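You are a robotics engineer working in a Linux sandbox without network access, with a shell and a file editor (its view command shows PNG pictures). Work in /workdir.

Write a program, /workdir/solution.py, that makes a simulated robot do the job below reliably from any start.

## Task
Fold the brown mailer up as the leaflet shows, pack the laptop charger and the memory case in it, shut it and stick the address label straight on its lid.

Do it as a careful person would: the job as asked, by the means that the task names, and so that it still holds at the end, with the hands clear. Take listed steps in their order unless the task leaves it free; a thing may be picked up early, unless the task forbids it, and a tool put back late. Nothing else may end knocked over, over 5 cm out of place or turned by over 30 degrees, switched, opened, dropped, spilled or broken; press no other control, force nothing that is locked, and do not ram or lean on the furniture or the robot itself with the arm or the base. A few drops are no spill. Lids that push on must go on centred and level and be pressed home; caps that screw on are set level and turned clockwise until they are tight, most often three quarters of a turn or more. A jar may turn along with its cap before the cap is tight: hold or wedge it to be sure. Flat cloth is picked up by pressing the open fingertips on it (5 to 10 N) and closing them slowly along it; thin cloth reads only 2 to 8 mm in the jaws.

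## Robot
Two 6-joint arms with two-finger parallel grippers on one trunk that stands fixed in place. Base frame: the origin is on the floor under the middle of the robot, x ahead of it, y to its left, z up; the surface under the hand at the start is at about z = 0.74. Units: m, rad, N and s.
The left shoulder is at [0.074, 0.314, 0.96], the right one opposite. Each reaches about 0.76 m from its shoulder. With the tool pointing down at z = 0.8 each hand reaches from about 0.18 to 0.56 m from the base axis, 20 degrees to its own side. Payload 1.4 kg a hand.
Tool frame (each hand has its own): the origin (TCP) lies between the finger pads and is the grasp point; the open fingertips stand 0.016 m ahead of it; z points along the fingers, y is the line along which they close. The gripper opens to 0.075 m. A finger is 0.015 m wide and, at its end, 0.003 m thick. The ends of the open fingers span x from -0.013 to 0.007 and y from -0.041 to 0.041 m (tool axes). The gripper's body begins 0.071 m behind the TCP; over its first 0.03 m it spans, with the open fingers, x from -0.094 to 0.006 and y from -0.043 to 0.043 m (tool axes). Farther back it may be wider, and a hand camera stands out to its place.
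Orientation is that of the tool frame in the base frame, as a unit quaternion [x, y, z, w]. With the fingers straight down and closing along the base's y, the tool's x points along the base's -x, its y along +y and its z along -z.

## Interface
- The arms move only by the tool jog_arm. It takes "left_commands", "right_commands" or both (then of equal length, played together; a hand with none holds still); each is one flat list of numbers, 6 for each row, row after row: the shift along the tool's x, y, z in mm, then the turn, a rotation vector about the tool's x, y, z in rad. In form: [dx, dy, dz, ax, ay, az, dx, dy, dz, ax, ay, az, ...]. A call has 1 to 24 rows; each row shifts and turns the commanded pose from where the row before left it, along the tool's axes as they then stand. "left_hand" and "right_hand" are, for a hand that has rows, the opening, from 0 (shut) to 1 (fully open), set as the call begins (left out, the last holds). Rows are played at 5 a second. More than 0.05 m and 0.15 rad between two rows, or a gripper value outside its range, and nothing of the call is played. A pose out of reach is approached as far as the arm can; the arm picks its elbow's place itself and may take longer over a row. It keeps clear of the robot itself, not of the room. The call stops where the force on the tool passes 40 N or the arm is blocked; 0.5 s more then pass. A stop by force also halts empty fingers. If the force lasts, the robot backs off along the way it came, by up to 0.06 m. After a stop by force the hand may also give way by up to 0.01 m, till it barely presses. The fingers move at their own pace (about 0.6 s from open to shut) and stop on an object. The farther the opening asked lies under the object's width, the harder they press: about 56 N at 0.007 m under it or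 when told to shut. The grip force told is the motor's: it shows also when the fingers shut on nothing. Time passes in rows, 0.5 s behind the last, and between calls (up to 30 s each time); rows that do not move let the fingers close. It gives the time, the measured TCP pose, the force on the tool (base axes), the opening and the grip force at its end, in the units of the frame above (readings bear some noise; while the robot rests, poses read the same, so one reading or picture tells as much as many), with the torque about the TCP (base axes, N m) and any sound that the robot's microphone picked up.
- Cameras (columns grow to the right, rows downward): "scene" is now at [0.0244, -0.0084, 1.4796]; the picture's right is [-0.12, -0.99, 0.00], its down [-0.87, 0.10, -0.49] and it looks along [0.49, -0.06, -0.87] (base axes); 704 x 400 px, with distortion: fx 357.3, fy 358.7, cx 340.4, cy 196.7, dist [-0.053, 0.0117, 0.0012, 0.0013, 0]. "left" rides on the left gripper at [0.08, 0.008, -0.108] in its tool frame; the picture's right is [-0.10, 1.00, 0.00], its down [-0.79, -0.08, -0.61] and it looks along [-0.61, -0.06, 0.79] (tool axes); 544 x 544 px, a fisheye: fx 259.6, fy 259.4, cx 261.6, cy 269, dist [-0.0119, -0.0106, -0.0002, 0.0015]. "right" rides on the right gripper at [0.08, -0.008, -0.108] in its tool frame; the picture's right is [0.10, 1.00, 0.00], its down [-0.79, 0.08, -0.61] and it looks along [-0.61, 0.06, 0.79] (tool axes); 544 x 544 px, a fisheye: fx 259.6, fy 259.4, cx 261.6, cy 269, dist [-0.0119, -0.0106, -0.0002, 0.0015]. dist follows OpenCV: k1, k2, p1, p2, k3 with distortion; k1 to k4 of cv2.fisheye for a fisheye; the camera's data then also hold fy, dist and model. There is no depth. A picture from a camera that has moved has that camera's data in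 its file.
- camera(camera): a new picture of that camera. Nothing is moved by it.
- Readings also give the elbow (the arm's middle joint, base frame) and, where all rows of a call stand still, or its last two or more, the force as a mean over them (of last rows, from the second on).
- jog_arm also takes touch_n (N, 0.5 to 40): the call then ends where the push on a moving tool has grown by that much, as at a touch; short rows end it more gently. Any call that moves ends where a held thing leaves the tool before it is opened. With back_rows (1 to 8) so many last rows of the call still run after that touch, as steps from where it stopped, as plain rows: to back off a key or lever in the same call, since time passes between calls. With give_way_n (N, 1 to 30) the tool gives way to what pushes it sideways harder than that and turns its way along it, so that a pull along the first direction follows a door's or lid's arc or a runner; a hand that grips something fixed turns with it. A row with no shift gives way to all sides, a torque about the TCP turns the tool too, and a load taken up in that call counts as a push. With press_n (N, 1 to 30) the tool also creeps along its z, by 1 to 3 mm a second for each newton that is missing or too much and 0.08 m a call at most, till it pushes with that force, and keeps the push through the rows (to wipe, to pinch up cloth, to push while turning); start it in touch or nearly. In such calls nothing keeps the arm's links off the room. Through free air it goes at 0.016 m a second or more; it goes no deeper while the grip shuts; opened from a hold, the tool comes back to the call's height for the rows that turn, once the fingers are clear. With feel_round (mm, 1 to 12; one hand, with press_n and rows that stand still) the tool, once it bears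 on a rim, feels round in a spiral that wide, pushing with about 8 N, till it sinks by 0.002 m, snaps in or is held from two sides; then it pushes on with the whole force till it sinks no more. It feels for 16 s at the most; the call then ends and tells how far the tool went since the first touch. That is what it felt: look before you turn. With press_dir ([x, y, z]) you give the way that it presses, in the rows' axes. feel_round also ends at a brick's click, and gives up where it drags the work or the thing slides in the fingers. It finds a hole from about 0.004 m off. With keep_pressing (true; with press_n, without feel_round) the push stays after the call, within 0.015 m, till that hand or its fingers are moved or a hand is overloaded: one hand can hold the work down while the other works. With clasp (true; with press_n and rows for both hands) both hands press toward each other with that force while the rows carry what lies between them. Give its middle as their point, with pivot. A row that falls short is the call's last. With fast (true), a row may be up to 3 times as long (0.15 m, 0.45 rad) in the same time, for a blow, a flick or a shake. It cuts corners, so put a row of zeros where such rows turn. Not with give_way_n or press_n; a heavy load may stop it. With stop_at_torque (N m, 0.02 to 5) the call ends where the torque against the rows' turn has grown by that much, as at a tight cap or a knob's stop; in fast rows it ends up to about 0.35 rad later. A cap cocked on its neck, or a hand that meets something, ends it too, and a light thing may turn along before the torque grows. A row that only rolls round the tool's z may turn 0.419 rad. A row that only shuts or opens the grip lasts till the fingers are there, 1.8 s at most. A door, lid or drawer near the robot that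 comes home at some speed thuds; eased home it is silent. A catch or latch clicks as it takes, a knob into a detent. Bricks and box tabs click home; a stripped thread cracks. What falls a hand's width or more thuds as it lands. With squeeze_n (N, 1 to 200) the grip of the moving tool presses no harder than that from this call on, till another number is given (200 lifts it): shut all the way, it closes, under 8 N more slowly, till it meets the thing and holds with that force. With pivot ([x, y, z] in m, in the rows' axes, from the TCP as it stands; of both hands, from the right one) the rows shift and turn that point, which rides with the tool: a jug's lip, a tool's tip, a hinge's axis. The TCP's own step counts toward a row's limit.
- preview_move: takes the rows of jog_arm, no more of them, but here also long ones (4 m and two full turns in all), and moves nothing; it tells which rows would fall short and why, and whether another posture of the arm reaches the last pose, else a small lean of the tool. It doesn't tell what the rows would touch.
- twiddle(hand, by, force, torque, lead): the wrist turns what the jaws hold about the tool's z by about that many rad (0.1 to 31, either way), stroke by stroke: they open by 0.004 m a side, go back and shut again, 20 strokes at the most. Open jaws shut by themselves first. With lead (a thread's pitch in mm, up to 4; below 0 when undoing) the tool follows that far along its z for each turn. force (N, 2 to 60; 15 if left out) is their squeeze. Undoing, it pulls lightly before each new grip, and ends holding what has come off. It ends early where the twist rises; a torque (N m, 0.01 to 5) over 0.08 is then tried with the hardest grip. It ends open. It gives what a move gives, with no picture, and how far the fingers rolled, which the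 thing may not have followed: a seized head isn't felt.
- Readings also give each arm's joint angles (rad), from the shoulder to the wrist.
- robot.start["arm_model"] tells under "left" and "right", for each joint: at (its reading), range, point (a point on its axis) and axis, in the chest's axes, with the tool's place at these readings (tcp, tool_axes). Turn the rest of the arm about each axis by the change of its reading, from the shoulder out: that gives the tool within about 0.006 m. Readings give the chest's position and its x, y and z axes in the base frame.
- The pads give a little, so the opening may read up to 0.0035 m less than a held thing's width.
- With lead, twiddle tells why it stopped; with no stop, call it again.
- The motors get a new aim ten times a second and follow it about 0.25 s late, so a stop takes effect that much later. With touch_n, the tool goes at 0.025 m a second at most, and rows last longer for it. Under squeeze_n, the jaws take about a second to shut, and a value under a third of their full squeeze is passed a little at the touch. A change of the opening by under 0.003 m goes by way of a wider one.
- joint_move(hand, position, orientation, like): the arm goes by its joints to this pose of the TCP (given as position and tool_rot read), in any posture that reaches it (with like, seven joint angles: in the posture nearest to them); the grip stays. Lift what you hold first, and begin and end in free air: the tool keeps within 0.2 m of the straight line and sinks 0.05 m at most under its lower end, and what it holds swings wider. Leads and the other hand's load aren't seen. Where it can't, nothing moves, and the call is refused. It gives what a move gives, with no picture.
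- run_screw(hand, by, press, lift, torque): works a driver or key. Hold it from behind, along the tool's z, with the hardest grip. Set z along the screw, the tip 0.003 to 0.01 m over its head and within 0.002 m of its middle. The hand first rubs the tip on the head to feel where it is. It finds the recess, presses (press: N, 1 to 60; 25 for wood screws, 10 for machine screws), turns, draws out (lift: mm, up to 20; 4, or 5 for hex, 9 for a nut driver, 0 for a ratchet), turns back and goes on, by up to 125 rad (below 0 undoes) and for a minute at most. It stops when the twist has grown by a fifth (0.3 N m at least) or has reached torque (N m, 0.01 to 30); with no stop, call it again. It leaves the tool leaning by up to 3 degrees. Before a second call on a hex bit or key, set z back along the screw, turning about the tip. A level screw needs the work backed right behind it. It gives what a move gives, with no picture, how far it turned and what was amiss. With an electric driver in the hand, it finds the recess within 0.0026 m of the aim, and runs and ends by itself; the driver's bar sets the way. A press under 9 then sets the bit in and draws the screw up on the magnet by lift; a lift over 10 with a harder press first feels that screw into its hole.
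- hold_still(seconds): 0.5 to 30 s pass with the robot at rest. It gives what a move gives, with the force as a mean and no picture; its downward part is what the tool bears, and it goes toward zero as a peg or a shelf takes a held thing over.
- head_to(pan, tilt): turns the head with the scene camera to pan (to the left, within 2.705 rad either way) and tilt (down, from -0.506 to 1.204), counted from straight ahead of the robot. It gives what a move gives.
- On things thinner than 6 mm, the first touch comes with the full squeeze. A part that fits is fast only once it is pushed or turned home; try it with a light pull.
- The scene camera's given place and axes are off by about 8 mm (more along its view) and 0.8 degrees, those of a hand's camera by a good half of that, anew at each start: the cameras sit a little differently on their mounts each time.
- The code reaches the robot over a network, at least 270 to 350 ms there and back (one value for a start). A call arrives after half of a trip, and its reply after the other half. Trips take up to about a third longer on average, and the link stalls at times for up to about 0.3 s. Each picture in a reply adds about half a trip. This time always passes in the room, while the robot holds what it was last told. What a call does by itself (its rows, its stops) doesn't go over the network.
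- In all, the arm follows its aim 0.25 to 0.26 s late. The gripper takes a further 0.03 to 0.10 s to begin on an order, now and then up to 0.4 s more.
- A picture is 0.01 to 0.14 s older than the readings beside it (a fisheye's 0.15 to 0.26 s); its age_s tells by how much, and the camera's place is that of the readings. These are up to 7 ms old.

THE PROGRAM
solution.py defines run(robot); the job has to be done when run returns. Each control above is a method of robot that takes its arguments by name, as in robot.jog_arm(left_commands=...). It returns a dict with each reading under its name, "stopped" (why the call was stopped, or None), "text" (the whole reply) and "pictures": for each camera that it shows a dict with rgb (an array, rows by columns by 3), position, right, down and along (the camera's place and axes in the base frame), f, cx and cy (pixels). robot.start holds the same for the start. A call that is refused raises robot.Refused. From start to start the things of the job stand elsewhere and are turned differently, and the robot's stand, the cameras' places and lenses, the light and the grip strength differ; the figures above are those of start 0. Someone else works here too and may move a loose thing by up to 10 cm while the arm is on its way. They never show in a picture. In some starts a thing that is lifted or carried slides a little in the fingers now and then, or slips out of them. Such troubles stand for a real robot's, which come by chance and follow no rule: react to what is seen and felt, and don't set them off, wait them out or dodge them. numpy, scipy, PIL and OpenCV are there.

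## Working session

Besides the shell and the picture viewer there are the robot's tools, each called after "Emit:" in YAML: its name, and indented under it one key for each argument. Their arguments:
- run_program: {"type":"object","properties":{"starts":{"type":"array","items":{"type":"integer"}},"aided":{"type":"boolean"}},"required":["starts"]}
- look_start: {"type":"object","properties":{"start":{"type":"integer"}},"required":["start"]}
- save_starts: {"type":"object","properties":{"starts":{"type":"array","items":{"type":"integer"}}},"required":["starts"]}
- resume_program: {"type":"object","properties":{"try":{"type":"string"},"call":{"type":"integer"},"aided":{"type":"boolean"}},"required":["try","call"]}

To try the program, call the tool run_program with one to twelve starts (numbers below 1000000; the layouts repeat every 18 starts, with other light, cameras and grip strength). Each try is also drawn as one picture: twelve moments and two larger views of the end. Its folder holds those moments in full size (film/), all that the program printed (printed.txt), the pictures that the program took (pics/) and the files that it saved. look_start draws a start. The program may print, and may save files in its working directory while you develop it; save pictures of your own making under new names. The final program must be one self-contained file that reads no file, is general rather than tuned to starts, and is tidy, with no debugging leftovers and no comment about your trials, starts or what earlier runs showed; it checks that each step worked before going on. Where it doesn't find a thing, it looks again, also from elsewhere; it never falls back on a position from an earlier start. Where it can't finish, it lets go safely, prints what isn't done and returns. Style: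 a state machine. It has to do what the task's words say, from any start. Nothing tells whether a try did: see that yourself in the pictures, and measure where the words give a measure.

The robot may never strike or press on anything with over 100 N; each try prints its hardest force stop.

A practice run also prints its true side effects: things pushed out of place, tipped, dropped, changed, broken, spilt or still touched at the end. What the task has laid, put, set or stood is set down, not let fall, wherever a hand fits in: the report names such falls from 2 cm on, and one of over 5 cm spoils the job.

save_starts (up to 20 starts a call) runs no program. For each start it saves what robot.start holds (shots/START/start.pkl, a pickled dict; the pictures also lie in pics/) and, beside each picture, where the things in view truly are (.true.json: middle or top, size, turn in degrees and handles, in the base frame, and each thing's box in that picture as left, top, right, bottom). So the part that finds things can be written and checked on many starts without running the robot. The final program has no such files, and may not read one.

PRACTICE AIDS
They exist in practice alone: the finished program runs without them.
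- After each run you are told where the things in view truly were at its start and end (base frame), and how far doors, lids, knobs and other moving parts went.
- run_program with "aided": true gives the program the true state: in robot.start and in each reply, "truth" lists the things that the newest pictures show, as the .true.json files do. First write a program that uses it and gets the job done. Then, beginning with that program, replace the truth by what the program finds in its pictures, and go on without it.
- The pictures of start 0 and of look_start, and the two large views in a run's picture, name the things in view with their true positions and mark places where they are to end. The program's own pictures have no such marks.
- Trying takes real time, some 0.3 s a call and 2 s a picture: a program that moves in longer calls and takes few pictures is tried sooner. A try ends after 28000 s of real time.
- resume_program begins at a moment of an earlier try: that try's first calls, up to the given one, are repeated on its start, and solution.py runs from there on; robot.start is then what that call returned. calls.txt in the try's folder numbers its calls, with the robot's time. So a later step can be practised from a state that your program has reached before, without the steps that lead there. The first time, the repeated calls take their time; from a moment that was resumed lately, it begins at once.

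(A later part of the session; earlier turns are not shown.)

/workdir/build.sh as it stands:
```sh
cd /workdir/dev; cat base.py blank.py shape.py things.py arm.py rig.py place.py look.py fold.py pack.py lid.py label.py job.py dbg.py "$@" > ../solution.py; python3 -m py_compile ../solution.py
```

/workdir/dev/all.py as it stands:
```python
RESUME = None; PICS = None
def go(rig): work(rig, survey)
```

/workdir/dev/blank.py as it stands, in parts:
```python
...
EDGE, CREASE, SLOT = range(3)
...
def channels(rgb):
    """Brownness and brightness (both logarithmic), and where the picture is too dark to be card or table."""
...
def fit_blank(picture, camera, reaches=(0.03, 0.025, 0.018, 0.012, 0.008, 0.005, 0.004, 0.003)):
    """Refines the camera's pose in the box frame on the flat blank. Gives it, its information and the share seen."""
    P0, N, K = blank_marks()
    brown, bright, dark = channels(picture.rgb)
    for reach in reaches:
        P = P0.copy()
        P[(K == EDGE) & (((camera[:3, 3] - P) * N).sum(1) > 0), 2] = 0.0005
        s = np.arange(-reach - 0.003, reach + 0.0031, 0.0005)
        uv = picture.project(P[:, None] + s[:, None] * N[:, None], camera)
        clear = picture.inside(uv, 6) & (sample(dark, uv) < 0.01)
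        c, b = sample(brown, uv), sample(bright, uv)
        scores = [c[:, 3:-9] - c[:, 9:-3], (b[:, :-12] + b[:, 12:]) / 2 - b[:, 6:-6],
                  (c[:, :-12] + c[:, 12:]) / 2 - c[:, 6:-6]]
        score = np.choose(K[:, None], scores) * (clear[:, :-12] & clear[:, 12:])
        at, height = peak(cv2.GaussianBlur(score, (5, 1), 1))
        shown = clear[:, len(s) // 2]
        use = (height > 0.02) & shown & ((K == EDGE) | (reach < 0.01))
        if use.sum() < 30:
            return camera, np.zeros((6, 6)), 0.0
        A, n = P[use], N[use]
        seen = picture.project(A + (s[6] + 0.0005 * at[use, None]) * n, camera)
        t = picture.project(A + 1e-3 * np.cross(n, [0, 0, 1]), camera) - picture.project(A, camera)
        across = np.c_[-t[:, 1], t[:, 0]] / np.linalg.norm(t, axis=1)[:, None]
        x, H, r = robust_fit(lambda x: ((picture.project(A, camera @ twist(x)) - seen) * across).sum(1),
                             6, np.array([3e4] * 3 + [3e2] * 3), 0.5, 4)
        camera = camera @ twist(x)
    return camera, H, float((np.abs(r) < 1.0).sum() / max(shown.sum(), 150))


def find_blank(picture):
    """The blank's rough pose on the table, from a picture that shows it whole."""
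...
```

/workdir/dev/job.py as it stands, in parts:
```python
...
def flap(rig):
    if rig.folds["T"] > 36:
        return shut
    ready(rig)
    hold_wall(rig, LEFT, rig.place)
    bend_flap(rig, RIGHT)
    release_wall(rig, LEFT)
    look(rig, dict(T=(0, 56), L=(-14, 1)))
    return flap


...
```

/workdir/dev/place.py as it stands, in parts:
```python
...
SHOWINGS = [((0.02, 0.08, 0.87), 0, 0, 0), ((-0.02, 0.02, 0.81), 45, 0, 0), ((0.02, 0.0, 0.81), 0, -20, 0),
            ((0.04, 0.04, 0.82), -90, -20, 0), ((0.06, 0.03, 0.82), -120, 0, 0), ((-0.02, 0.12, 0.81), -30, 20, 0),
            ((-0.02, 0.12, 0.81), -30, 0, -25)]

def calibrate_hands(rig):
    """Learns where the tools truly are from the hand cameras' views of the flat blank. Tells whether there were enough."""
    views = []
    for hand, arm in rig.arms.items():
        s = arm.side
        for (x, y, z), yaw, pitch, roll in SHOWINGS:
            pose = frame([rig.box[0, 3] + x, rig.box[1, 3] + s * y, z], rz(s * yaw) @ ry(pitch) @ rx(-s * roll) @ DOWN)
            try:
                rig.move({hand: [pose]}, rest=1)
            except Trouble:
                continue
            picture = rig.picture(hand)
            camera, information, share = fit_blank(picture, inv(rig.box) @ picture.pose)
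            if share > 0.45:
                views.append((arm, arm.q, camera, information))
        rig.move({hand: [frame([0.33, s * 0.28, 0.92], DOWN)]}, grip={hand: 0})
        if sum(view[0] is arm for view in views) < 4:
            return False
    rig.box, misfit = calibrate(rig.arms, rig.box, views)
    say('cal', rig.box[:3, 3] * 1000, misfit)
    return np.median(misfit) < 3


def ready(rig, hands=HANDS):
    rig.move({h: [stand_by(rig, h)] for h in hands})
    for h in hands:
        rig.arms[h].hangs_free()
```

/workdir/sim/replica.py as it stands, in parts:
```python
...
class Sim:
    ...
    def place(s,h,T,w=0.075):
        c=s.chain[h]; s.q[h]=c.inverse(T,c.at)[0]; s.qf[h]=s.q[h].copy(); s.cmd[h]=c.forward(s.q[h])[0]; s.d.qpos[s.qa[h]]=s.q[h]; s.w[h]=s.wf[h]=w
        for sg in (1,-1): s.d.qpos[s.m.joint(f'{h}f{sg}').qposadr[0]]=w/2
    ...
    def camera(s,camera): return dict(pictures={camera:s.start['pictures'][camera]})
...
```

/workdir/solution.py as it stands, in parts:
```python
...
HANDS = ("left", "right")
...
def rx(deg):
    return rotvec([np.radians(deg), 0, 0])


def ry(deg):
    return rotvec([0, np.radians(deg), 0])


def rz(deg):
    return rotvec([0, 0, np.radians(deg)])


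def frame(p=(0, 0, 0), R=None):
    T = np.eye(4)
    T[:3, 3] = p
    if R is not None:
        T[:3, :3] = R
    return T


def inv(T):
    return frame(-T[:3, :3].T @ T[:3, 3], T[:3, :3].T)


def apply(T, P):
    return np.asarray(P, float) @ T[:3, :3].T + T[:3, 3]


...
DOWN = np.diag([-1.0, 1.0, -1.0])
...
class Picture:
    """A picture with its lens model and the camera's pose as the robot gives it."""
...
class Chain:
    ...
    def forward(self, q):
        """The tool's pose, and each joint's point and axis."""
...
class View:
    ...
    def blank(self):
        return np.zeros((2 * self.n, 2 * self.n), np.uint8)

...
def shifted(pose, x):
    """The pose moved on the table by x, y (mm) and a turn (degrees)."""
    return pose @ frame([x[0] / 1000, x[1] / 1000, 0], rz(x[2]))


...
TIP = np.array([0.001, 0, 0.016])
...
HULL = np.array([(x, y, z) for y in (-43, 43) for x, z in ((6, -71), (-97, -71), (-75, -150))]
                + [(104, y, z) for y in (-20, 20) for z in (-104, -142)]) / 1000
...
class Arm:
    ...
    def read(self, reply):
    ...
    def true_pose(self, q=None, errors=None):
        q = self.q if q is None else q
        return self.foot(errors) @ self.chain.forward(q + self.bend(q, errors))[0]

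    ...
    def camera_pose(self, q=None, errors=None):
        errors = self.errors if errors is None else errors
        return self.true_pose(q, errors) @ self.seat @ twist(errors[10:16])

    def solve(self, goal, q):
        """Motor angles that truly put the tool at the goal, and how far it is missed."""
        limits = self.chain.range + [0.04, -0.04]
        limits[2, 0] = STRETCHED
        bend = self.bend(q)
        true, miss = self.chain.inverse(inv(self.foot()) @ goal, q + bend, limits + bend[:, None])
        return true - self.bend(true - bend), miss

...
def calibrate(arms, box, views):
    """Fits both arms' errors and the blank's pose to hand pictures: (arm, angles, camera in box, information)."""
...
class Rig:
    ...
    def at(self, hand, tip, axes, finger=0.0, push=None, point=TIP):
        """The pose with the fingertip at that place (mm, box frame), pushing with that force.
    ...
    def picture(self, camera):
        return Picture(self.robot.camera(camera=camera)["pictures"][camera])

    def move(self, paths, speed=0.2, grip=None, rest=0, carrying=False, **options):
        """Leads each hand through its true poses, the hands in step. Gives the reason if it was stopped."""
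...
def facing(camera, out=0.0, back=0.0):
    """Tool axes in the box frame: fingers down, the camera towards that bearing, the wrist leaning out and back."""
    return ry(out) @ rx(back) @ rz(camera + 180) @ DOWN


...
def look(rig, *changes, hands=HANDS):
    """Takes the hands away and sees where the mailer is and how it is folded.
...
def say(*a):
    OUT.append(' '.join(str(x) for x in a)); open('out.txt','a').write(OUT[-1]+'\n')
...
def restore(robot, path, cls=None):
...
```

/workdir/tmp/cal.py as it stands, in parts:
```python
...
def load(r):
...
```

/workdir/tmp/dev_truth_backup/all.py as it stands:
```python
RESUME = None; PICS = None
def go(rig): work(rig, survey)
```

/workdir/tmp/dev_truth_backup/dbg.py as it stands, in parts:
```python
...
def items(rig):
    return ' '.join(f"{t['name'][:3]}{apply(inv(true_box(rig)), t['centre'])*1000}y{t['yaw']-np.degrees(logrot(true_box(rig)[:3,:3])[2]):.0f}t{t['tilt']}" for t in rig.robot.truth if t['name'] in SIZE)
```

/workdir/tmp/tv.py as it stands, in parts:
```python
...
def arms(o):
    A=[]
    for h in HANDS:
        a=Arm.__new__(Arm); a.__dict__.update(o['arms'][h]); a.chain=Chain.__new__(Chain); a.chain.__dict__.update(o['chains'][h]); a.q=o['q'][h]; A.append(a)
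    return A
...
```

View /workdir/tmp/a.png

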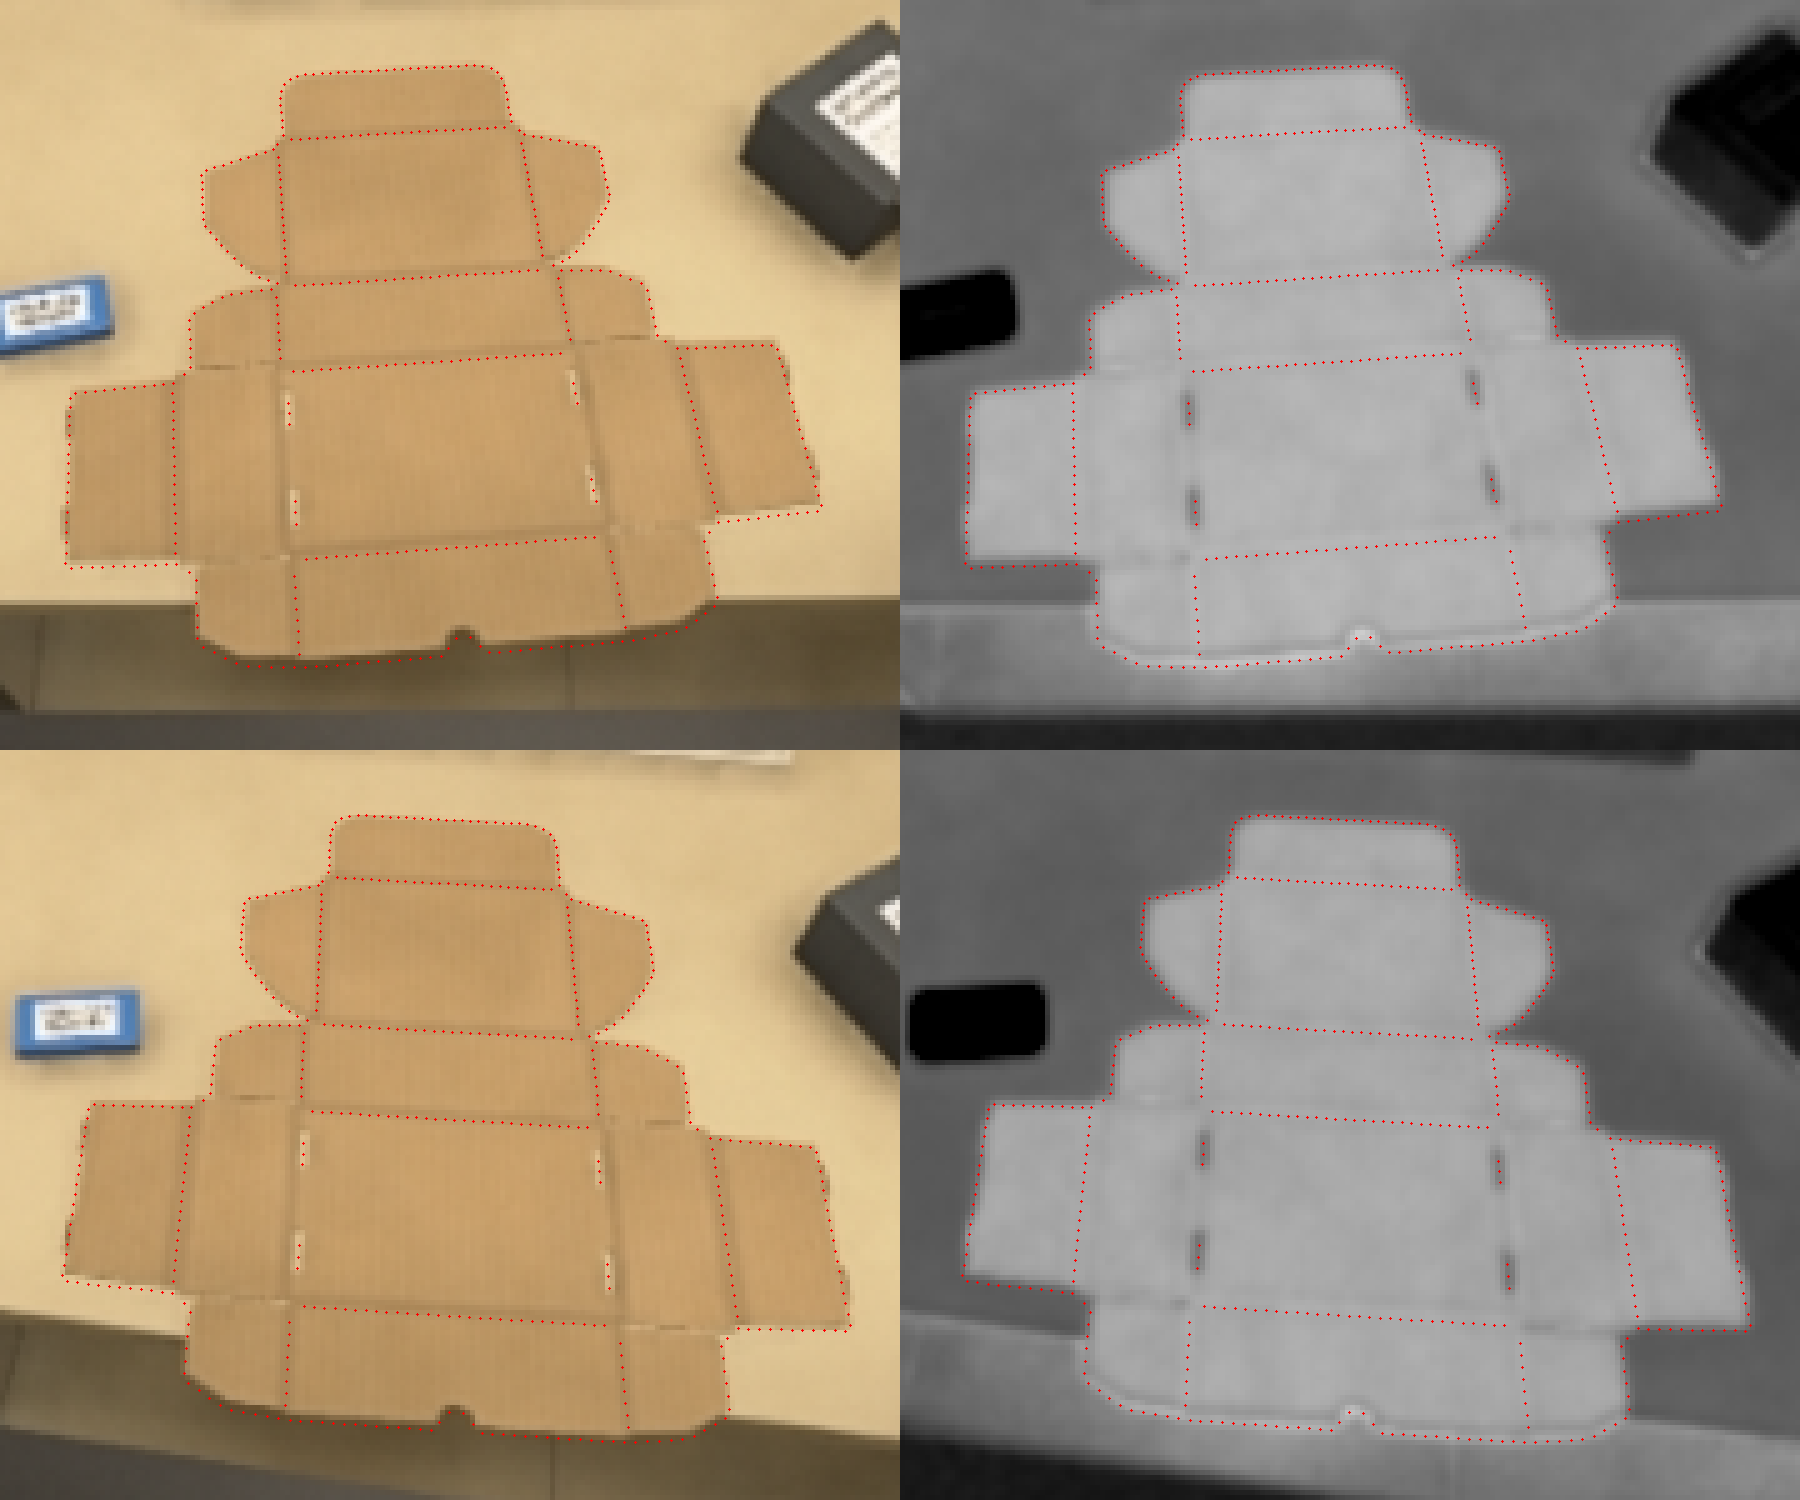

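```bash
cd /workdir; for d in runs/076*; do sed -n '/MARK flap1/,/MARK \(shut1\|flap2\)/p' $d/out.txt | grep -E "flap done| look " | sed -E 's/l(be|fe|i|o|t)=[0-9]+ //g; s/r(be|fe|i|o|t)=[0-9]+ //g; s/flap done r[^ ]+//' | tr '\n' ' '; echo; done
python3 - <<'E'
import re
s=open('dev/blank.py').read()
s=s.replace("""    brown, bright, dark = channels(picture.rgb)
    for reach in reaches:
""","""    brown, bright, dark = channels(picture.rgb)
    step = max(0.0005, 0.25 * np.linalg.norm(camera[:3, 3]) / picture.f[0])
    for reach in reaches:
""")
s=s.replace("s = np.arange(-reach - 0.003, reach + 0.0031, 0.0005)","s = step * np.arange(-round(reach / step) - 6, round(reach / step) + 7)")
s=s.replace("(s[6] + 0.0005 * at[use, None])","(s[6] + step * at[use, None])")
s=s.replace("""        shown = clear[:, len(s) // 2]
""","""        middle = len(s) // 2
        over_floor = (K == EDGE) & (b[:, middle - 6] - b[:, middle + 6] > 0.3)
        shown = clear[:, middle] & ~over_floor
""")
open('dev/blank.py','w').write(s)
E
cp solution.py tmp/old.py; ./build.sh all.py
cat > tmp/cb.py <<'E'
import sys,pickle,glob; sys.path.insert(0,'/workdir'); sys.path.insert(0,'/workdir/tmp')
import solution as S, old as O
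from solution import *
for d in sorted(glob.glob('runs/076*'))+sorted(glob.glob('runs/075*'))[:6]:
    L=pickle.load(open(d+'/log.pkl','rb'))['log']
    l=[l for l in L if l['cam']=='scene' and l['tag']=='work'][0]
    p=Picture(l['pic']); box=find_blank(p)
    o=f"{d[5:]} f{p.f[0]:.0f}"
    for M in (O,S):
        cam,H,share=M.fit_blank(p,inv(box)@p.pose)
        e=inv(p.pose)@l['box']@cam
        o+=f" | {share:.2f} {e[:3,3]*1000}"
    o+=f" wrong {max(S.fit_blank(p,inv(shifted(box,m))@p.pose)[2] for m in ((63,0,0),(0,63,0),(0,0,180),(0,0,90))):.2f}"
    dd=[]
    for h in [l for l in L if l['cam']!='scene'][:14:2]:
        p=Picture(h['pic']); a,b=[M.fit_blank(p,inv(h['box'])@p.pose) for M in (O,S)]
        dd.append(np.linalg.norm((a[0]-b[0])[:3,3])*1000)
    print(o,np.array(dd))
E
python3 tmp/cb.py
```

```text
#378  B=84 F=84 L=-5 T=51 lw=94 rw=94 |362,20,-89 #383 look q0.90 |362,20,-89 err-1,0,-0.0 F=83 B=86 L=-8 T=51 lw=96/94 rw=96 

#366  B=84 F=85 L=-5 T=52 lw=94 rw=94 |363,26,-88 #371 look q0.92 |364,25,-88 err2,1,-0.5 F=83 B=88 L=-12 T=54 lw=95/94 rw=94 
#388  B=84 F=84 L=-6 T=51 lw=95 rw=93 |363,22,-89 #393 look q0.89 |362,22,-89 err-0,-0,-0.0 F=83 B=88 L=-13 T=56 lw=95/95 rw=95 
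#407  B=84 F=84 L=-4 T=51 lw=94 rw=94 |360,19,-89 #412 look q0.91 |360,22,-89 err-2,1,-0.0 F=83 B=88 L=-11 T=53 lw=96/94 rw=96 
#425  B=84 F=84 L=-3 T=50 lw=93 rw=94 |364,21,-89 #430 look q0.90 |364,20,-89 err1,-1,-0.0 F=83 B=90 L=-12 T=53 lw=95/93 rw=94 
#396  B=85 F=84 L=-5 T=51 lw=94 rw=93 |362,48,-89 #401 look q0.89 |362,48,-89 err-0,0,-0.0 F=83 B=88 L=-10 T=51 lw=95/94 rw=96 
#380  B=84 F=84 L=-4 T=51 lw=95 rw=94 |361,21,-88 #385 look q0.88 |362,22,-88 err-1,1,-0.0 F=83 B=89 L=-13 T=54 lw=97/95 rw=95 
#394  B=84 F=84 L=-4 T=50 lw=94 rw=94 |364,22,-89 #399 look q0.87 |362,22,-88 err0,-2,-0.5 F=83 B=92 L=-6 T=25 lw=97/94 rw=97 
#370  B=84 F=84 L=-5 T=51 lw=93 rw=94 |360,61,-89 #375 look q0.88 |362,61,-89 err0,1,-0.0 F=83 B=86 L=-8 T=51 lw=95/93 rw=96 
#376  B=86 F=84 L=-6 T=49 lw=93 rw=95 |364,19,-90 #381 look q0.91 |364,21,-90 err0,-1,0.5 F=83 B=89 L=-9 T=44 lw=94/93 rw=97 
#386  B=84 F=84 L=-5 T=51 lw=94 rw=93 |365,23,-89 #391 look q0.91 |365,24,-89 err-0,0,0.2 F=83 B=85 L=-7 T=51 lw=95/94 rw=95 
076_start36 f319 | 0.62 [-4.  -4.6 -8. ] | 0.81 [-2.7 -5.  -7.7] wrong 0.82 [0. 0. 0. 0. 0. 0. 0.]
076_start37 f260 | 0.39 [ -2.4 -15.4  -7.2] | 0.84 [  1.5  -2.3 -16.9] wrong 0.83 [0.1 0.  0.  0.  0.2 0.  0. ]
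076_start38 f314 | 0.62 [ 0.   9.4 -6.8] | 0.86 [ 0.   8.2 -6.7] wrong 0.86 [0.2 0.  0.1 0.1 7.9 0.1 0. ]
076_start39 f283 | 0.68 [ 3.9 -8.6  3.6] | 0.86 [ 5.1 -9.4  3.5] wrong 0.78 [0. 0. 0. 0. 0. 0. 0.]
076_start40 f294 | 0.65 [ 4.9  1.7 -6.1] | 0.83 [ 4.   1.6 -5.7] wrong 0.83 [0. 0. 0. 0. 0. 0. 0.]
076_start41 f335 | 0.84 [-3.9 -5.3 -0.5] | 0.88 [-4.  -5.8 -0.3] wrong 0.88 [0. 0. 0. 0. 0. 0. 0.]
076_start42 f314 | 0.62 [ -0.6  -0.2 -11.1] | 0.86 [ -2.5  -0.3 -10.6] wrong 0.72 [0. 0. 0. 0. 0. 0. 0.]
076_start44 f270 | 0.57 [-0.9 -6.9 -9.3] | 0.85 [-1.  -8.2 -8.5] wrong 0.84 [ 0.   0.   0.   1.1 15.9  0.1  0.2]
076_start45 f262 | 0.65 [-1.3 -0.6 -1.1] | 0.86 [-2.6 -3.4 -0.7] wrong 0.74 [0.  0.  0.  0.  0.  0.  0.1]
076_start46 f260 | 0.59 [-3.8 -4.1 -8.9] | 0.84 [-2.5 -2.9 -8.8] wrong 0.84 [0.  0.1 0.  0.1 0.  0.  0. ]
076_start47 f335 | 0.72 [-2.1  0.6 -4.2] | 0.85 [-2.1 -1.2 -4. ] wrong 0.85 [0.  0.1 0.  0.1 8.9 0.  0. ]
076_start50 f331 | 0.83 [ 2.2 11.1 -5.5] | 0.89 [ 0.8 10.3 -5.3] wrong 0.89 [0. 0. 0. 0. 0. 0. 0.]
075_start18 f260 | 0.59 [-6.7 -4.9 -2.3] | 0.85 [-5.5 -3.8 -1.7] wrong 0.79 [0. 0. 0. 0. 0. 0. 0.]
075_start21 f331 | 0.64 [-1.3 -3.8  5.6] | 0.82 [-1.2 -3.5  6. ] wrong 0.82 [0. 0. 0. 0. 0. 0. 0.]
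075_start23 f261 | 0.53 [ -8.7  11.8 -24.6] | 0.81 [ -6.6  10.8 -23.8] wrong 0.79 [0.  0.  0.1 0.  0.  0.  0. ]
075_start24 f318 | 0.62 [ 0.3 -7.   6.8] | 0.81 [-1. -7.  7.] wrong 0.69 [0.  0.1 0.  0.  0.  0.  0. ]
075_start25 f265 | 0.57 [-6.  -0.2 -2.2] | 0.83 [-6.4 -0.7 -1.8] wrong 0.81 [0.  0.1 0.  0.  0.1 0.  0. ]
075_start26 f350 | 0.74 [ -4.7   2.7 -17.1] | 0.85 [ -5.    2.3 -17.1] wrong 0.85 [0.1 0.  0.  0.1 0.2 0.  0. ]
```

```bash
cd /workdir; cat > tmp/cb2.py <<'E'
import sys,pickle,glob; sys.path.insert(0,'/workdir'); sys.path.insert(0,'/workdir/tmp')
import solution as S, old as O
from solution import *
S.say=lambda *a:None
for d in sorted(glob.glob('runs/076*')):
    if not glob.glob(d+'/cp_lay_ready1.pkl'): continue
    f=d+'/cp_lay_ready1.pkl'
    class R: Refused=Exception
    R.start=pickle.load(open(f,'rb'))['rig']['reply']; rig=restore(R,f)
    L=pickle.load(open(d+'/log.pkl','rb'))['log']
    o=d[5:]
    for k,h in enumerate([l for l in L if l['cam']!='scene' and l['tag']=='learn_hands'][:14]):
        p=Picture(h['pic']); a,b=[M.fit_blank(p,inv(h['box'])@p.pose) for M in (O,S)]
        t=inv(rig.box)@rig.arms[h['cam']].camera_pose(h['q'][h['cam']])
        if np.linalg.norm((a[0]-b[0])[:3,3])>0.001: o+=f" [{k}: old {np.linalg.norm((a[0]-t)[:3,3])*1000:.1f} {a[2]:.2f} new {np.linalg.norm((b[0]-t)[:3,3])*1000:.1f} {b[2]:.2f}]"
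    print(o)
E
python3 tmp/cb2.py; grep -h "^cal" runs/076*/out.txt
```

```text
076_start36
076_start38 [8: old 40.5 0.29 new 33.4 0.26]
076_start39
076_start40
076_start41
076_start42
076_start44 [6: old 1.1 0.71 new 1.8 0.71] [8: old 2.2 0.48 new 16.9 0.34]
076_start45
076_start46
076_start47 [7: old 23.5 0.13 new 0.9 0.78] [8: old 24.6 0.15 new 27.9 0.23]
076_start50
cal [357.8  19.5 740. ] [0.8 1.  0.8 0.8 1.3 1.3 1.3 0.6 1.4 1.  0.8 1.  1.1 1.5]
cal [347.7 -61.  740. ] [1.3 1.6 1.7 2.  1.9 2.1 1.  1.5 1.1 1.3 1.2 1.3 1.6 1.2]
cal [348.  -61.1 740. ] [1.2 1.3 1.9 2.7 1.2 1.9 1.7 0.9 1.5 1.1 1.7 2.4 1.4 1.4]
cal [347.8 -60.6 740. ] [1.9 1.  1.3 2.6 1.7 1.5 1.7 0.8 1.2 1.  1.4 1.5 2.3 1. ]
cal [350.3  18.7 740. ] [0.8 0.7 0.5 1.8 1.2 1.1 1.3 1.  1.5 2.  1.2]
cal [360.3  -8.7 740. ] [1.5 1.  0.4 1.4 1.4 1.5 1.8 1.1 0.7 0.8 1.1 0.6 1.4 1.6]
cal [345.2 -76.1 740. ] [1.1 1.  1.6 2.1 1.3 2.6 1.7 0.6 0.9 1.1 0.9 0.8 0.9 1.4]
cal [349.7  23.6 740. ] [1.3 0.7 1.  1.1 1.7 1.4 1.1 0.7 1.1 1.4 1.6 1.4]
cal [346.2  11.8 740. ] [0.8 0.8 1.6 1.3 1.1 2.8 1.1 1.  1.7 1.5 0.8 1.3 3.2 1.9]
cal [359.1 -91.7 740. ] [2.4 1.  0.7 0.9 1.4 1.9 1.6 1.3 1.5 1.  1.1 1.1 1.7 1.7]
cal [351.1 -30.6 740. ] [1.1 1.  1.5 1.4 1.  2.1 1.1 0.7 1.4 0.7 1.1 0.8 1.6 1.7]
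cal [350.1  46.  740. ] [1.3 1.1 0.8 1.2 0.8 1.3 1.8 0.7 0.9 1.1 1.3 1.4 2.  1.2]
cal [357.  -84.1 740. ] [1.3 1.  1.1 1.5 0.5 1.4 1.  1.2 1.4 1.5 0.7]
cal [345.9 -66.9 740. ] [3.1 1.2 0.6 1.  1.5 1.  1.  0.6 0.7 0.6 1.5 1.6 1.1]
```

```bash
cd /workdir; grep -hE "!|WIDE|VANTAGE|TILT|BLOCKED|MISS" runs/076_start{36,38,39,40,41,42,44,46,47,50}/out.txt | grep -v "MISS right 9" | cut -c1-150 | head -50; echo; for d in runs/076*; do echo $d $(grep -A1 "^on lid" $d/out.txt | tail -2 | tr '\n' ' ') $(grep " off r" $d/out.txt | grep -oE "(B|L|T)=[0-9]+" | tr '\n' ' '); done
```

```text
#101 look q0.95 |359,18,-91 err-0,-0,0.3 li=12/13 ri=6/16!
MISS right 0 6 [ 45.2  15.9 158.9 -85.7  90.  -84. ]

runs/076_start36 on lid 0.9565599634167408 [18.4 2.4] -2.000000000000002 label [17.9 1.7 64. ] y-1 t2 [62. 66.] B=91 L=91 T=88
runs/076_start37
runs/076_start38 on lid 0.8917246706599387 [17.4 1.6] -1.3999999999999977 label [18.2 2.7 64. ] y-1 t2 [62. 67.] B=91 L=91 T=88
runs/076_start39 on lid 0.9498166938981529 [16. 0.4] -8.401223209149671e-16 label [15.5 0.3 64. ] y0 t2 [61. 66.] B=91 L=91 T=88
runs/076_start40 on lid 0.8233271301781533 [15.2 -1.4] -0.999999999999999 label [15.3 -0.7 64. ] y0 t2 [61. 66.] B=91 L=91 T=88
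runs/076_start41 on lid 0.9535606593019459 [18. 5.6] -0.6000000000000042 label [16.6 6.3 64. ] y-1 t2 [61. 66.] B=91 L=91 T=88
runs/076_start42 on lid 0.9254727527225186 [18.6 4.6] -1.0000000000000033 label [19. 5.3 64. ] y0 t2 [62. 67.] B=91 L=91 T=88
runs/076_start44 on lid 0.9515639589294078 [19. -0.] 0.6000000000000012 label [18.8 -0.6 64. ] y1 t2 [61. 67.] B=91 L=91 T=88
runs/076_start45
runs/076_start46 on lid 0.9614893912598581 [18.4 7.8] -0.40000000000000013 label [18.3 6.5 64. ] y-1 t2 [62. 67.] B=91 L=91 T=88
runs/076_start47 on lid 0.952374961008037 [17. 1.] -0.9999999999999987 label [17.5 -0.2 64. ] y0 t2 [61. 66.] B=91 L=88 T=91
runs/076_start50 on lid 0.9533084491932078 [17. 3.2] 7.364568712727752e-16 label [17. 2. 64.] y0 t2 [62. 66.] B=91 L=91 T=88
```

```bash
cd /workdir; python3 - <<'E'
s=open('dev/place.py').read()
a=s.index('def calibrate_hands'); b=s.index('def ready')
s=s[:a]+'''def calibrate_hands(rig):
    """Learns where the tools truly are from the hand cameras' views of the flat blank. Tells whether there were enough."""
    shots = []
    for hand, arm in rig.arms.items():
        s = arm.side
        for (x, y, z), yaw, pitch, roll in SHOWINGS:
            pose = frame([rig.box[0, 3] + x, rig.box[1, 3] + s * y, z], rz(s * yaw) @ ry(pitch) @ rx(-s * roll) @ DOWN)
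            with suppress(Trouble):
                rig.move({hand: [pose]}, rest=1)
                shots.append((arm, arm.q, rig.picture(hand)))
        rig.move({hand: [frame([0.33, s * 0.28, 0.92], DOWN)]}, grip={hand: 0})
    return learn_from(rig, shots, 2) is not None and (learn_from(rig, shots, 4) or np.inf) < 3


def learn_from(rig, shots, fewest):
    """Betters the arms' models by the shots in which the blank is made out. Gives the usual misfit, or None if they are too few."""
    fits = [(arm, q, *fit_blank(picture, inv(rig.box) @ arm.camera_pose(q))) for arm, q, picture in shots]
    views = [fit[:4] for fit in fits if fit[4] > 0.45]
    if min(sum(view[0] is arm for view in views) for arm in rig.arms.values()) < fewest:
        return None
    rig.box, misfit = calibrate(rig.arms, rig.box, views)
    say('cal', rig.box[:3, 3] * 1000, misfit)
    return np.median(misfit)


'''+s[b:]
s=s.replace("    return learn_from(rig, shots, 2) is not None and (learn_from(rig, shots, 4) or np.inf) < 3\n","    return learn_from(rig, shots, 2) < np.inf and learn_from(rig, shots, 4) < 3\n").replace("Gives the usual misfit, or None if they are too few.","Gives the usual misfit: endless if they are too few.").replace("< fewest:\n        return None","< fewest:\n        return np.inf")
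open('dev/place.py','w').write(s)
s=open('dev/job.py').read()
s=s.replace("look(rig, dict(T=(0, 56), L=(-14, 1)))","look(rig, *(dict(B=(83, 86), L=(-10, -3), T=angles) for angles in ((0, 20), (44, 56))))")
open('dev/job.py','w').write(s)
E
./build.sh all.py
cat > tmp/cb3.py <<'E'
import sys,pickle,glob,time; sys.path.insert(0,'/workdir')
import solution as S
from solution import *
S.say=lambda *a:None
def load(f):
    class R: Refused=Exception
    R.start=pickle.load(open(f,'rb'))['rig']['reply']; return restore(R,f)
for d in ['runs/076_start%d'%n for n in (38,41,44,47,36,50)]:
    old=load(d+'/cp_lay_ready1.pkl'); rig=load(d+'/cp_learn_hands1.pkl')
    L=pickle.load(open(d+'/log.pkl','rb'))['log']
    H=[l for l in L if l['cam']!='scene' and l['tag']=='learn_hands'][:14]; rig.box=H[0]['box']
    shots=[(rig.arms[h['cam']],h['q'][h['cam']],Picture(h['pic'])) for h in H]
    n=[]; S.say=lambda *a:n.append(len(a[2])) if a[0]=='cal' else 0
    t=time.time(); r=[learn_from(rig,shots,k) for k in (2,4)]; S.say=lambda *a:None
    o=[]
    for hand in HANDS:
        for p in (old.at(hand,(132,35,0),facing(0,5)),old.at(hand,(200,0,0),facing(-90,30)),old.at(hand,(80,60,60),facing(0,55))):
            q=old.arms[hand].solve(p,old.arms[hand].ahead)[0]
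            o.append(np.linalg.norm(apply(inv(rig.box)@rig.arms[hand].true_pose(q),TIP)-apply(inv(old.box)@old.arms[hand].true_pose(q),TIP))*1000)
    print(d[5:],n,np.array(r),np.array(o),round(time.time()-t))
E
cat > tmp/fl.py <<'E'
import sys,pickle,glob,time; sys.path.insert(0,'/workdir')
import solution as S
from solution import *
S.say=lambda *a:None; S.park=lambda *a:None; S.compare=lambda *a:None
def load(f):
    class R: Refused=Exception
    R.start=pickle.load(open(f,'rb'))['rig']['reply']; return restore(R,f)
for f in sorted(glob.glob('runs/076*/cp_shut1.pkl'))+glob.glob('runs/076*/cp_flap[23].pkl')+sorted(glob.glob('runs/076*/cp_flap1.pkl'))[5:9]:
    rig=load(f); S.sight=lambda rig:rig.seen; rig.folds['T']=0
    look(rig, *(dict(B=(83, 86), L=(-10, -3), T=angles) for angles in ((0, 20), (44, 56))))
    print(f[5:-4],{k:round(rig.folds[k]) for k in 'BLT'})
E
python3 tmp/cb3.py > tmp/o1 2>&1 & python3 tmp/fl.py; wait; cat tmp/o1; sed -n '/MARK shut1/,/MARK stick/p' runs/076_start47/out.txt | sed -E 's/[lr](be|fe|i|o|t)=[0-9]+ //g' | cut -c1-170 | tail -32; tail -4 runs/076_start47/out.txt
```

```text
076_start36/cp_shut1 {'B': 86, 'L': -8, 'T': 52}
076_start38/cp_shut1 {'B': 86, 'L': -6, 'T': 44}
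076_start39/cp_shut1 {'B': 86, 'L': -7, 'T': 44}
076_start40/cp_shut1 {'B': 86, 'L': -6, 'T': 44}
076_start41/cp_shut1 {'B': 84, 'L': -3, 'T': 48}
076_start42/cp_shut1 {'B': 86, 'L': -6, 'T': 49}
076_start44/cp_shut1 {'B': 86, 'L': -6, 'T': 44}
076_start46/cp_shut1 {'B': 85, 'L': -5, 'T': 45}
076_start47/cp_shut1 {'B': 86, 'L': -6, 'T': 44}
076_start50/cp_shut1 {'B': 86, 'L': -5, 'T': 44}
076_start36/cp_flap2 {'B': 86, 'L': -8, 'T': 52}
076_start40/cp_flap2 {'B': 86, 'L': -6, 'T': 44}
076_start44/cp_flap2 {'B': 86, 'L': -6, 'T': 44}
076_start46/cp_flap2 {'B': 85, 'L': -5, 'T': 45}
076_start50/cp_flap2 {'B': 86, 'L': -5, 'T': 44}
076_start39/cp_flap2 {'B': 86, 'L': -7, 'T': 44}
076_start42/cp_flap2 {'B': 86, 'L': -6, 'T': 49}
076_start47/cp_flap2 {'B': 86, 'L': -6, 'T': 44}
076_start38/cp_flap2 {'B': 86, 'L': -6, 'T': 44}
076_start41/cp_flap2 {'B': 84, 'L': -3, 'T': 48}
076_start45/cp_flap3 {'B': 85, 'L': -5, 'T': 44}
076_start45/cp_flap2 {'B': 86, 'L': -6, 'T': 44}
076_start42/cp_flap1 {'B': 85, 'L': -6, 'T': 1}
076_start44/cp_flap1 {'B': 86, 'L': -9, 'T': 0}
076_start45/cp_flap1 {'B': 83, 'L': -3, 'T': 0}
076_start46/cp_flap1 {'B': 84, 'L': -7, 'T': 0}
076_start38 [11, 14] [1.2 1.2] [0.1 0.2 0.2 0.2 0.5 0.4] 8
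076_start41 [12, 14] [1.2 1.3] [1.5 1.6 1.6 0.  0.1 0. ] 9
076_start44 [13, 14] [1.3 1.3] [0.1 0.3 0.  0.1 0.1 0.1] 6
076_start47 [12, 14] [1.2 1.3] [0.1 0.2 0.1 1.9 1.9 1.9] 5
076_start36 [14, 14] [1. 1.] [0.  0.1 0.  0.1 0.1 0.1] 6
076_start50 [13, 14] [1.  1.1] [0.1 0.1 0.  0.3 0.4 0.4] 6
#415 look q0.99 |428,24,-76 err-0,-1,-0.5 F=84 B=90 L=90 T=90 lw=91 rw=97
shades -0.03810978
MARK fetch_label2 415 t 983.6 04:33:16
  addres 528,-435,-108 err[-0.5 -1.8] 0 z0.815 t0
resync left [-3.   1.1 -0.5]
resync right [-3.4  0.6  2.3]
camera 0 32
resync right [1.8 2.4 0.6]
close address label 0.7852953921636865 (np.float64(5.39999999999996), np.float64(3.3030559508387063e-15))
  addres 533,-436,-108 err[ 4.9 -2.8] 0 z0.815 t0
#420 at label r(448,-55,96)F(-2,-1,3)w50 B=91 F=84 L=88 T=91 lw=93 rw=95 |429,24,-75 stopped in row 5 (right hand): the force on the tool passed its limit at 40 N (the re
#427 pinched [-0.6  2.4  2.5] 0.0 r(452,-44,83)F(-1,0,-0)w0 B=91 F=84 L=88 T=91 lw=93 rw=95 |429,24,-75
resync right [0.8 3.2 3.6]
#428 peeled r(470,-17,165)F(-0,-0,-2)w0 B=91 F=84 L=88 T=91 lw=93 rw=95 |429,24,-75
  label [467.1 -22.7  75. ] y-33 t0 [74. 76.]
close address label 0.642743369309727 (np.float64(0.40000000000001146), np.float64(1.0000000000000067))
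  addres 533,-435,-107 err[ 5.  -2.4] 1 z0.815 t0
resync right [ 0.9  3.  -1. ]
#432 look q0.99 |428,25,-76 err-1,-1,-0.5 F=84 B=90 L=90 T=90 lw=91 rw=97
shades -0.04292488
MARK fetch_label3 432 t 1017.0 04:34:01
  addres 528,-435,-108 err[-0.1 -2. ] 0 z0.815 t0
resync right [ 0.7 -4.6  0.8]
camera 0 32
close address label 0.787476077712203 (np.float64(4.1999999999999815), np.float64(1.1438693616198291e-14))
  addres 532,-436,-108 err[ 4.  -2.9] 0 z0.815 t0
#437 at label r(455,-42,83)F(-0,0,1)w50 B=91 F=84 L=88 T=91 lw=93 rw=95 |429,24,-75
#444 pinched [ 1.1  0.4 -0.6] 0.0004 r(453,-47,86)F(0,1,-1)w0 B=91 F=84 L=88 T=91 lw=93 rw=95 |429,24,-75
#445 peeled r(469,-20,171)F(-0,-1,-1)w0 B=91 F=84 L=88 T=91 lw=93 rw=95 |429,24,-75
  label [476.6  -2.4 139. ] y-32 t45 [101. 177.]
close address label 0.15089982416673334 (np.float64(64.0), np.float64(23.99999999999999))
MARK stick_label1 446 t 1043.3 04:34:42
#488 look q0.99 |428,24,-76 err-0,-1,0.5 F=87 B=91 L=91 T=90 lw=91 rw=97
shades -0.0394969
on lid 0.952374961008037 [17.  1.] -0.9999999999999987
  label [17.5 -0.2 64. ] y0 t2 [61. 66.]
```

```bash
cd /workdir; grep -h "stopped" runs/076*/out.txt | sed -E 's/[lr](be|fe|i|o|t)=[0-9]+ //g' | cut -c1-200; grep -n -B1 -A3 "^ *41[89]\b\|^ *420\b" runs/076_start47/calls.txt | cut -c1-260 | head -20; cat > tmp/a47.py <<'E'
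import sys,pickle,glob,time; sys.path.insert(0,'/workdir')
import solution as S
from solution import *
S.say=lambda *a:None
def load(f):
    class R: Refused=Exception
    R.start=pickle.load(open(f,'rb'))['rig']['reply']; return restore(R,f)
rig=load('runs/076_start47/cp_stick_label1.pkl'); arm=rig.arms['right']
for d in pickle.load(open('runs/076_start47/log.pkl','rb'))['defl']:
    if d['h']=='right' and d['n'] in (417,419,420,421,434,436,437):
        T=arm.true_pose(d['q']); print(d['n'],d['q0']*57.3,d['q']*57.3,d['path'][-1]*57.3,d['F'],T[:3,3]*1000,'hull min z',apply(T,HULL)[:,2].min()*1000, 'wrist',arm.chain.forward(d['q'])[1][3:,:].ravel()*1000)
print(arm.chain.range.T*57.3)
E
python3 tmp/a47.py
```

```text
#56 carried l(304,-36,37)F(-0,-3,0)w0  |358,19,-91 stopped in row 12 (left hand): the held thing left the tool; the commanded pose is now the measured one
#191 upright [ 79.8 -94.5  50.1] l(81,-57,50)F(0,-1,-0)w75 B=78 F=28 L=-7 lw=27 |364,17,-95 stopped in row 9 (right hand): the force on the tool passed its limit at 40 N (the readings are from after t
#253 press 10 [ 96.  -37.8  83. ] 8.4 49.2 l(98,29,27)F(2,-2,1)w8 B=81 F=82 L=-11 lw=26 |375,22,-91 stopped in row 6 (left hand): the force on the tool passed its limit at 40 N (the readings are from 
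#134 felt 0.0 [  55.4 -119.9    2.4] l(55,-91,4)F(-1,-0,1)w59 F=13 lw=17 |360,20,-91 stopped in row 5 (left hand): the force on the tool passed its limit at 40 N (the readings are from after the 
#420 at label r(448,-55,96)F(-2,-1,3)w50 B=91 F=84 L=88 T=91 lw=93 rw=95 |429,24,-75 stopped in row 5 (right hand): the force on the tool passed its limit at 40 N (the readings are from after the
417-417 993.4 s jog_arm
418:418 993.8 s camera
419:419 995.3 s jog_arm
420:420 997.3 s jog_arm
421-421 998.6 s jog_arm
422-422 1000.0 s jog_arm
423-423 1001.3 s jog_arm
417 [ 17.4  25.6  83.6  60.3  82.5 -55.7] [ -4.3  -0.1 159.2 -46.6 104.1 -81.8] [ -3.9  -0.6 158.9 -45.9 104.6 -81.2] [ 0.  -0.3  0.9] [ 446.3 -409.5  880.8] hull min z 881.8362343159575 wrist [ 222.7 -312.3 1016.5  305.9 -318.6 1024.7  321.7 -328.4  975.1]
419 [ -4.3  -0.1 159.2 -46.6 104.1 -81.8] [ -4.6  13.2 157.  -58.9 104.1 -81.3] [ -4.7  13.6 157.4 -58.8 103.9 -81.7] [-3.2  1.8  2.5] [ 466.7 -412.8  854.2] hull min z 853.8877189379488 wrist [ 240.8 -314.6  986.   323.7 -321.4  996.   340.6 -331.4  946.8]
420 [ -4.6  13.2 157.  -58.9 104.1 -81.3] [ -4.5  18.  154.6 -60.8 106.  -81.9] [ -6.1  22.6 151.4 -62.  102.7 -82.4] [-1.   1.7  2.7] [ 475.  -417.5  844. ] hull min z 842.1752348933907 wrist [ 252.2 -315.   975.9  335.3 -321.6  985.1  351.3 -332.6  935.9]
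421 [ -4.5  18.  154.6 -60.8 106.  -81.9] [ -4.6  18.6 154.9 -61.5 106.1 -82.4] [ -6.1  22.6 151.4 -62.  102.7 -82.4] [0.  1.8 2.5] [ 473.1 -418.7  841.2] hull min z 838.8825491799792 wrist [ 251.  -315.5  973.4  334.  -322.3  982.3  349.9 -333.4  933.1]
434 [ 16.7  25.6  83.3  60.1  83.1 -55.8] [ -4.4  -0.8 159.1 -46.2 103.7 -81.9] [ -4.   -0.5 158.8 -46.  104.5 -81.3] [-0.1  1.1  0.6] [ 447.1 -409.1  883.7] hull min z 884.7781722551631 wrist [ 222.3 -312.6 1018.4  305.4 -319.2 1027.2  321.6 -328.8  977.7]
436 [ -4.4  -0.8 159.1 -46.2 103.7 -81.9] [ -5.3  12.7 157.8 -59.2 103.1 -82.1] [ -4.8  13.5 157.6 -58.9 103.9 -81.7] [-1.7  0.7  1. ] [ 463.2 -414.1  853.2] hull min z 853.2856373607489 wrist [ 237.  -316.3  985.7  319.8 -324.   995.5  336.7 -333.6  946.2]
437 [ -5.3  12.7 157.8 -59.2 103.1 -82.1] [ -6.2  22.7 151.9 -63.  102.4 -82.7] [ -6.1  22.5 151.6 -62.1 102.7 -82.5] [0.2 0.5 0.8] [ 488.9 -421.2  831.8] hull min z 832.4269150403377 wrist [ 263.5 -322.3  965.2  346.2 -331.4  974.6  362.8 -340.8  925.2]
[[-148.  -88.    2.  -88.    2. -118.]
 [ 173.  118.  175.   88.  178.  118.]]
```

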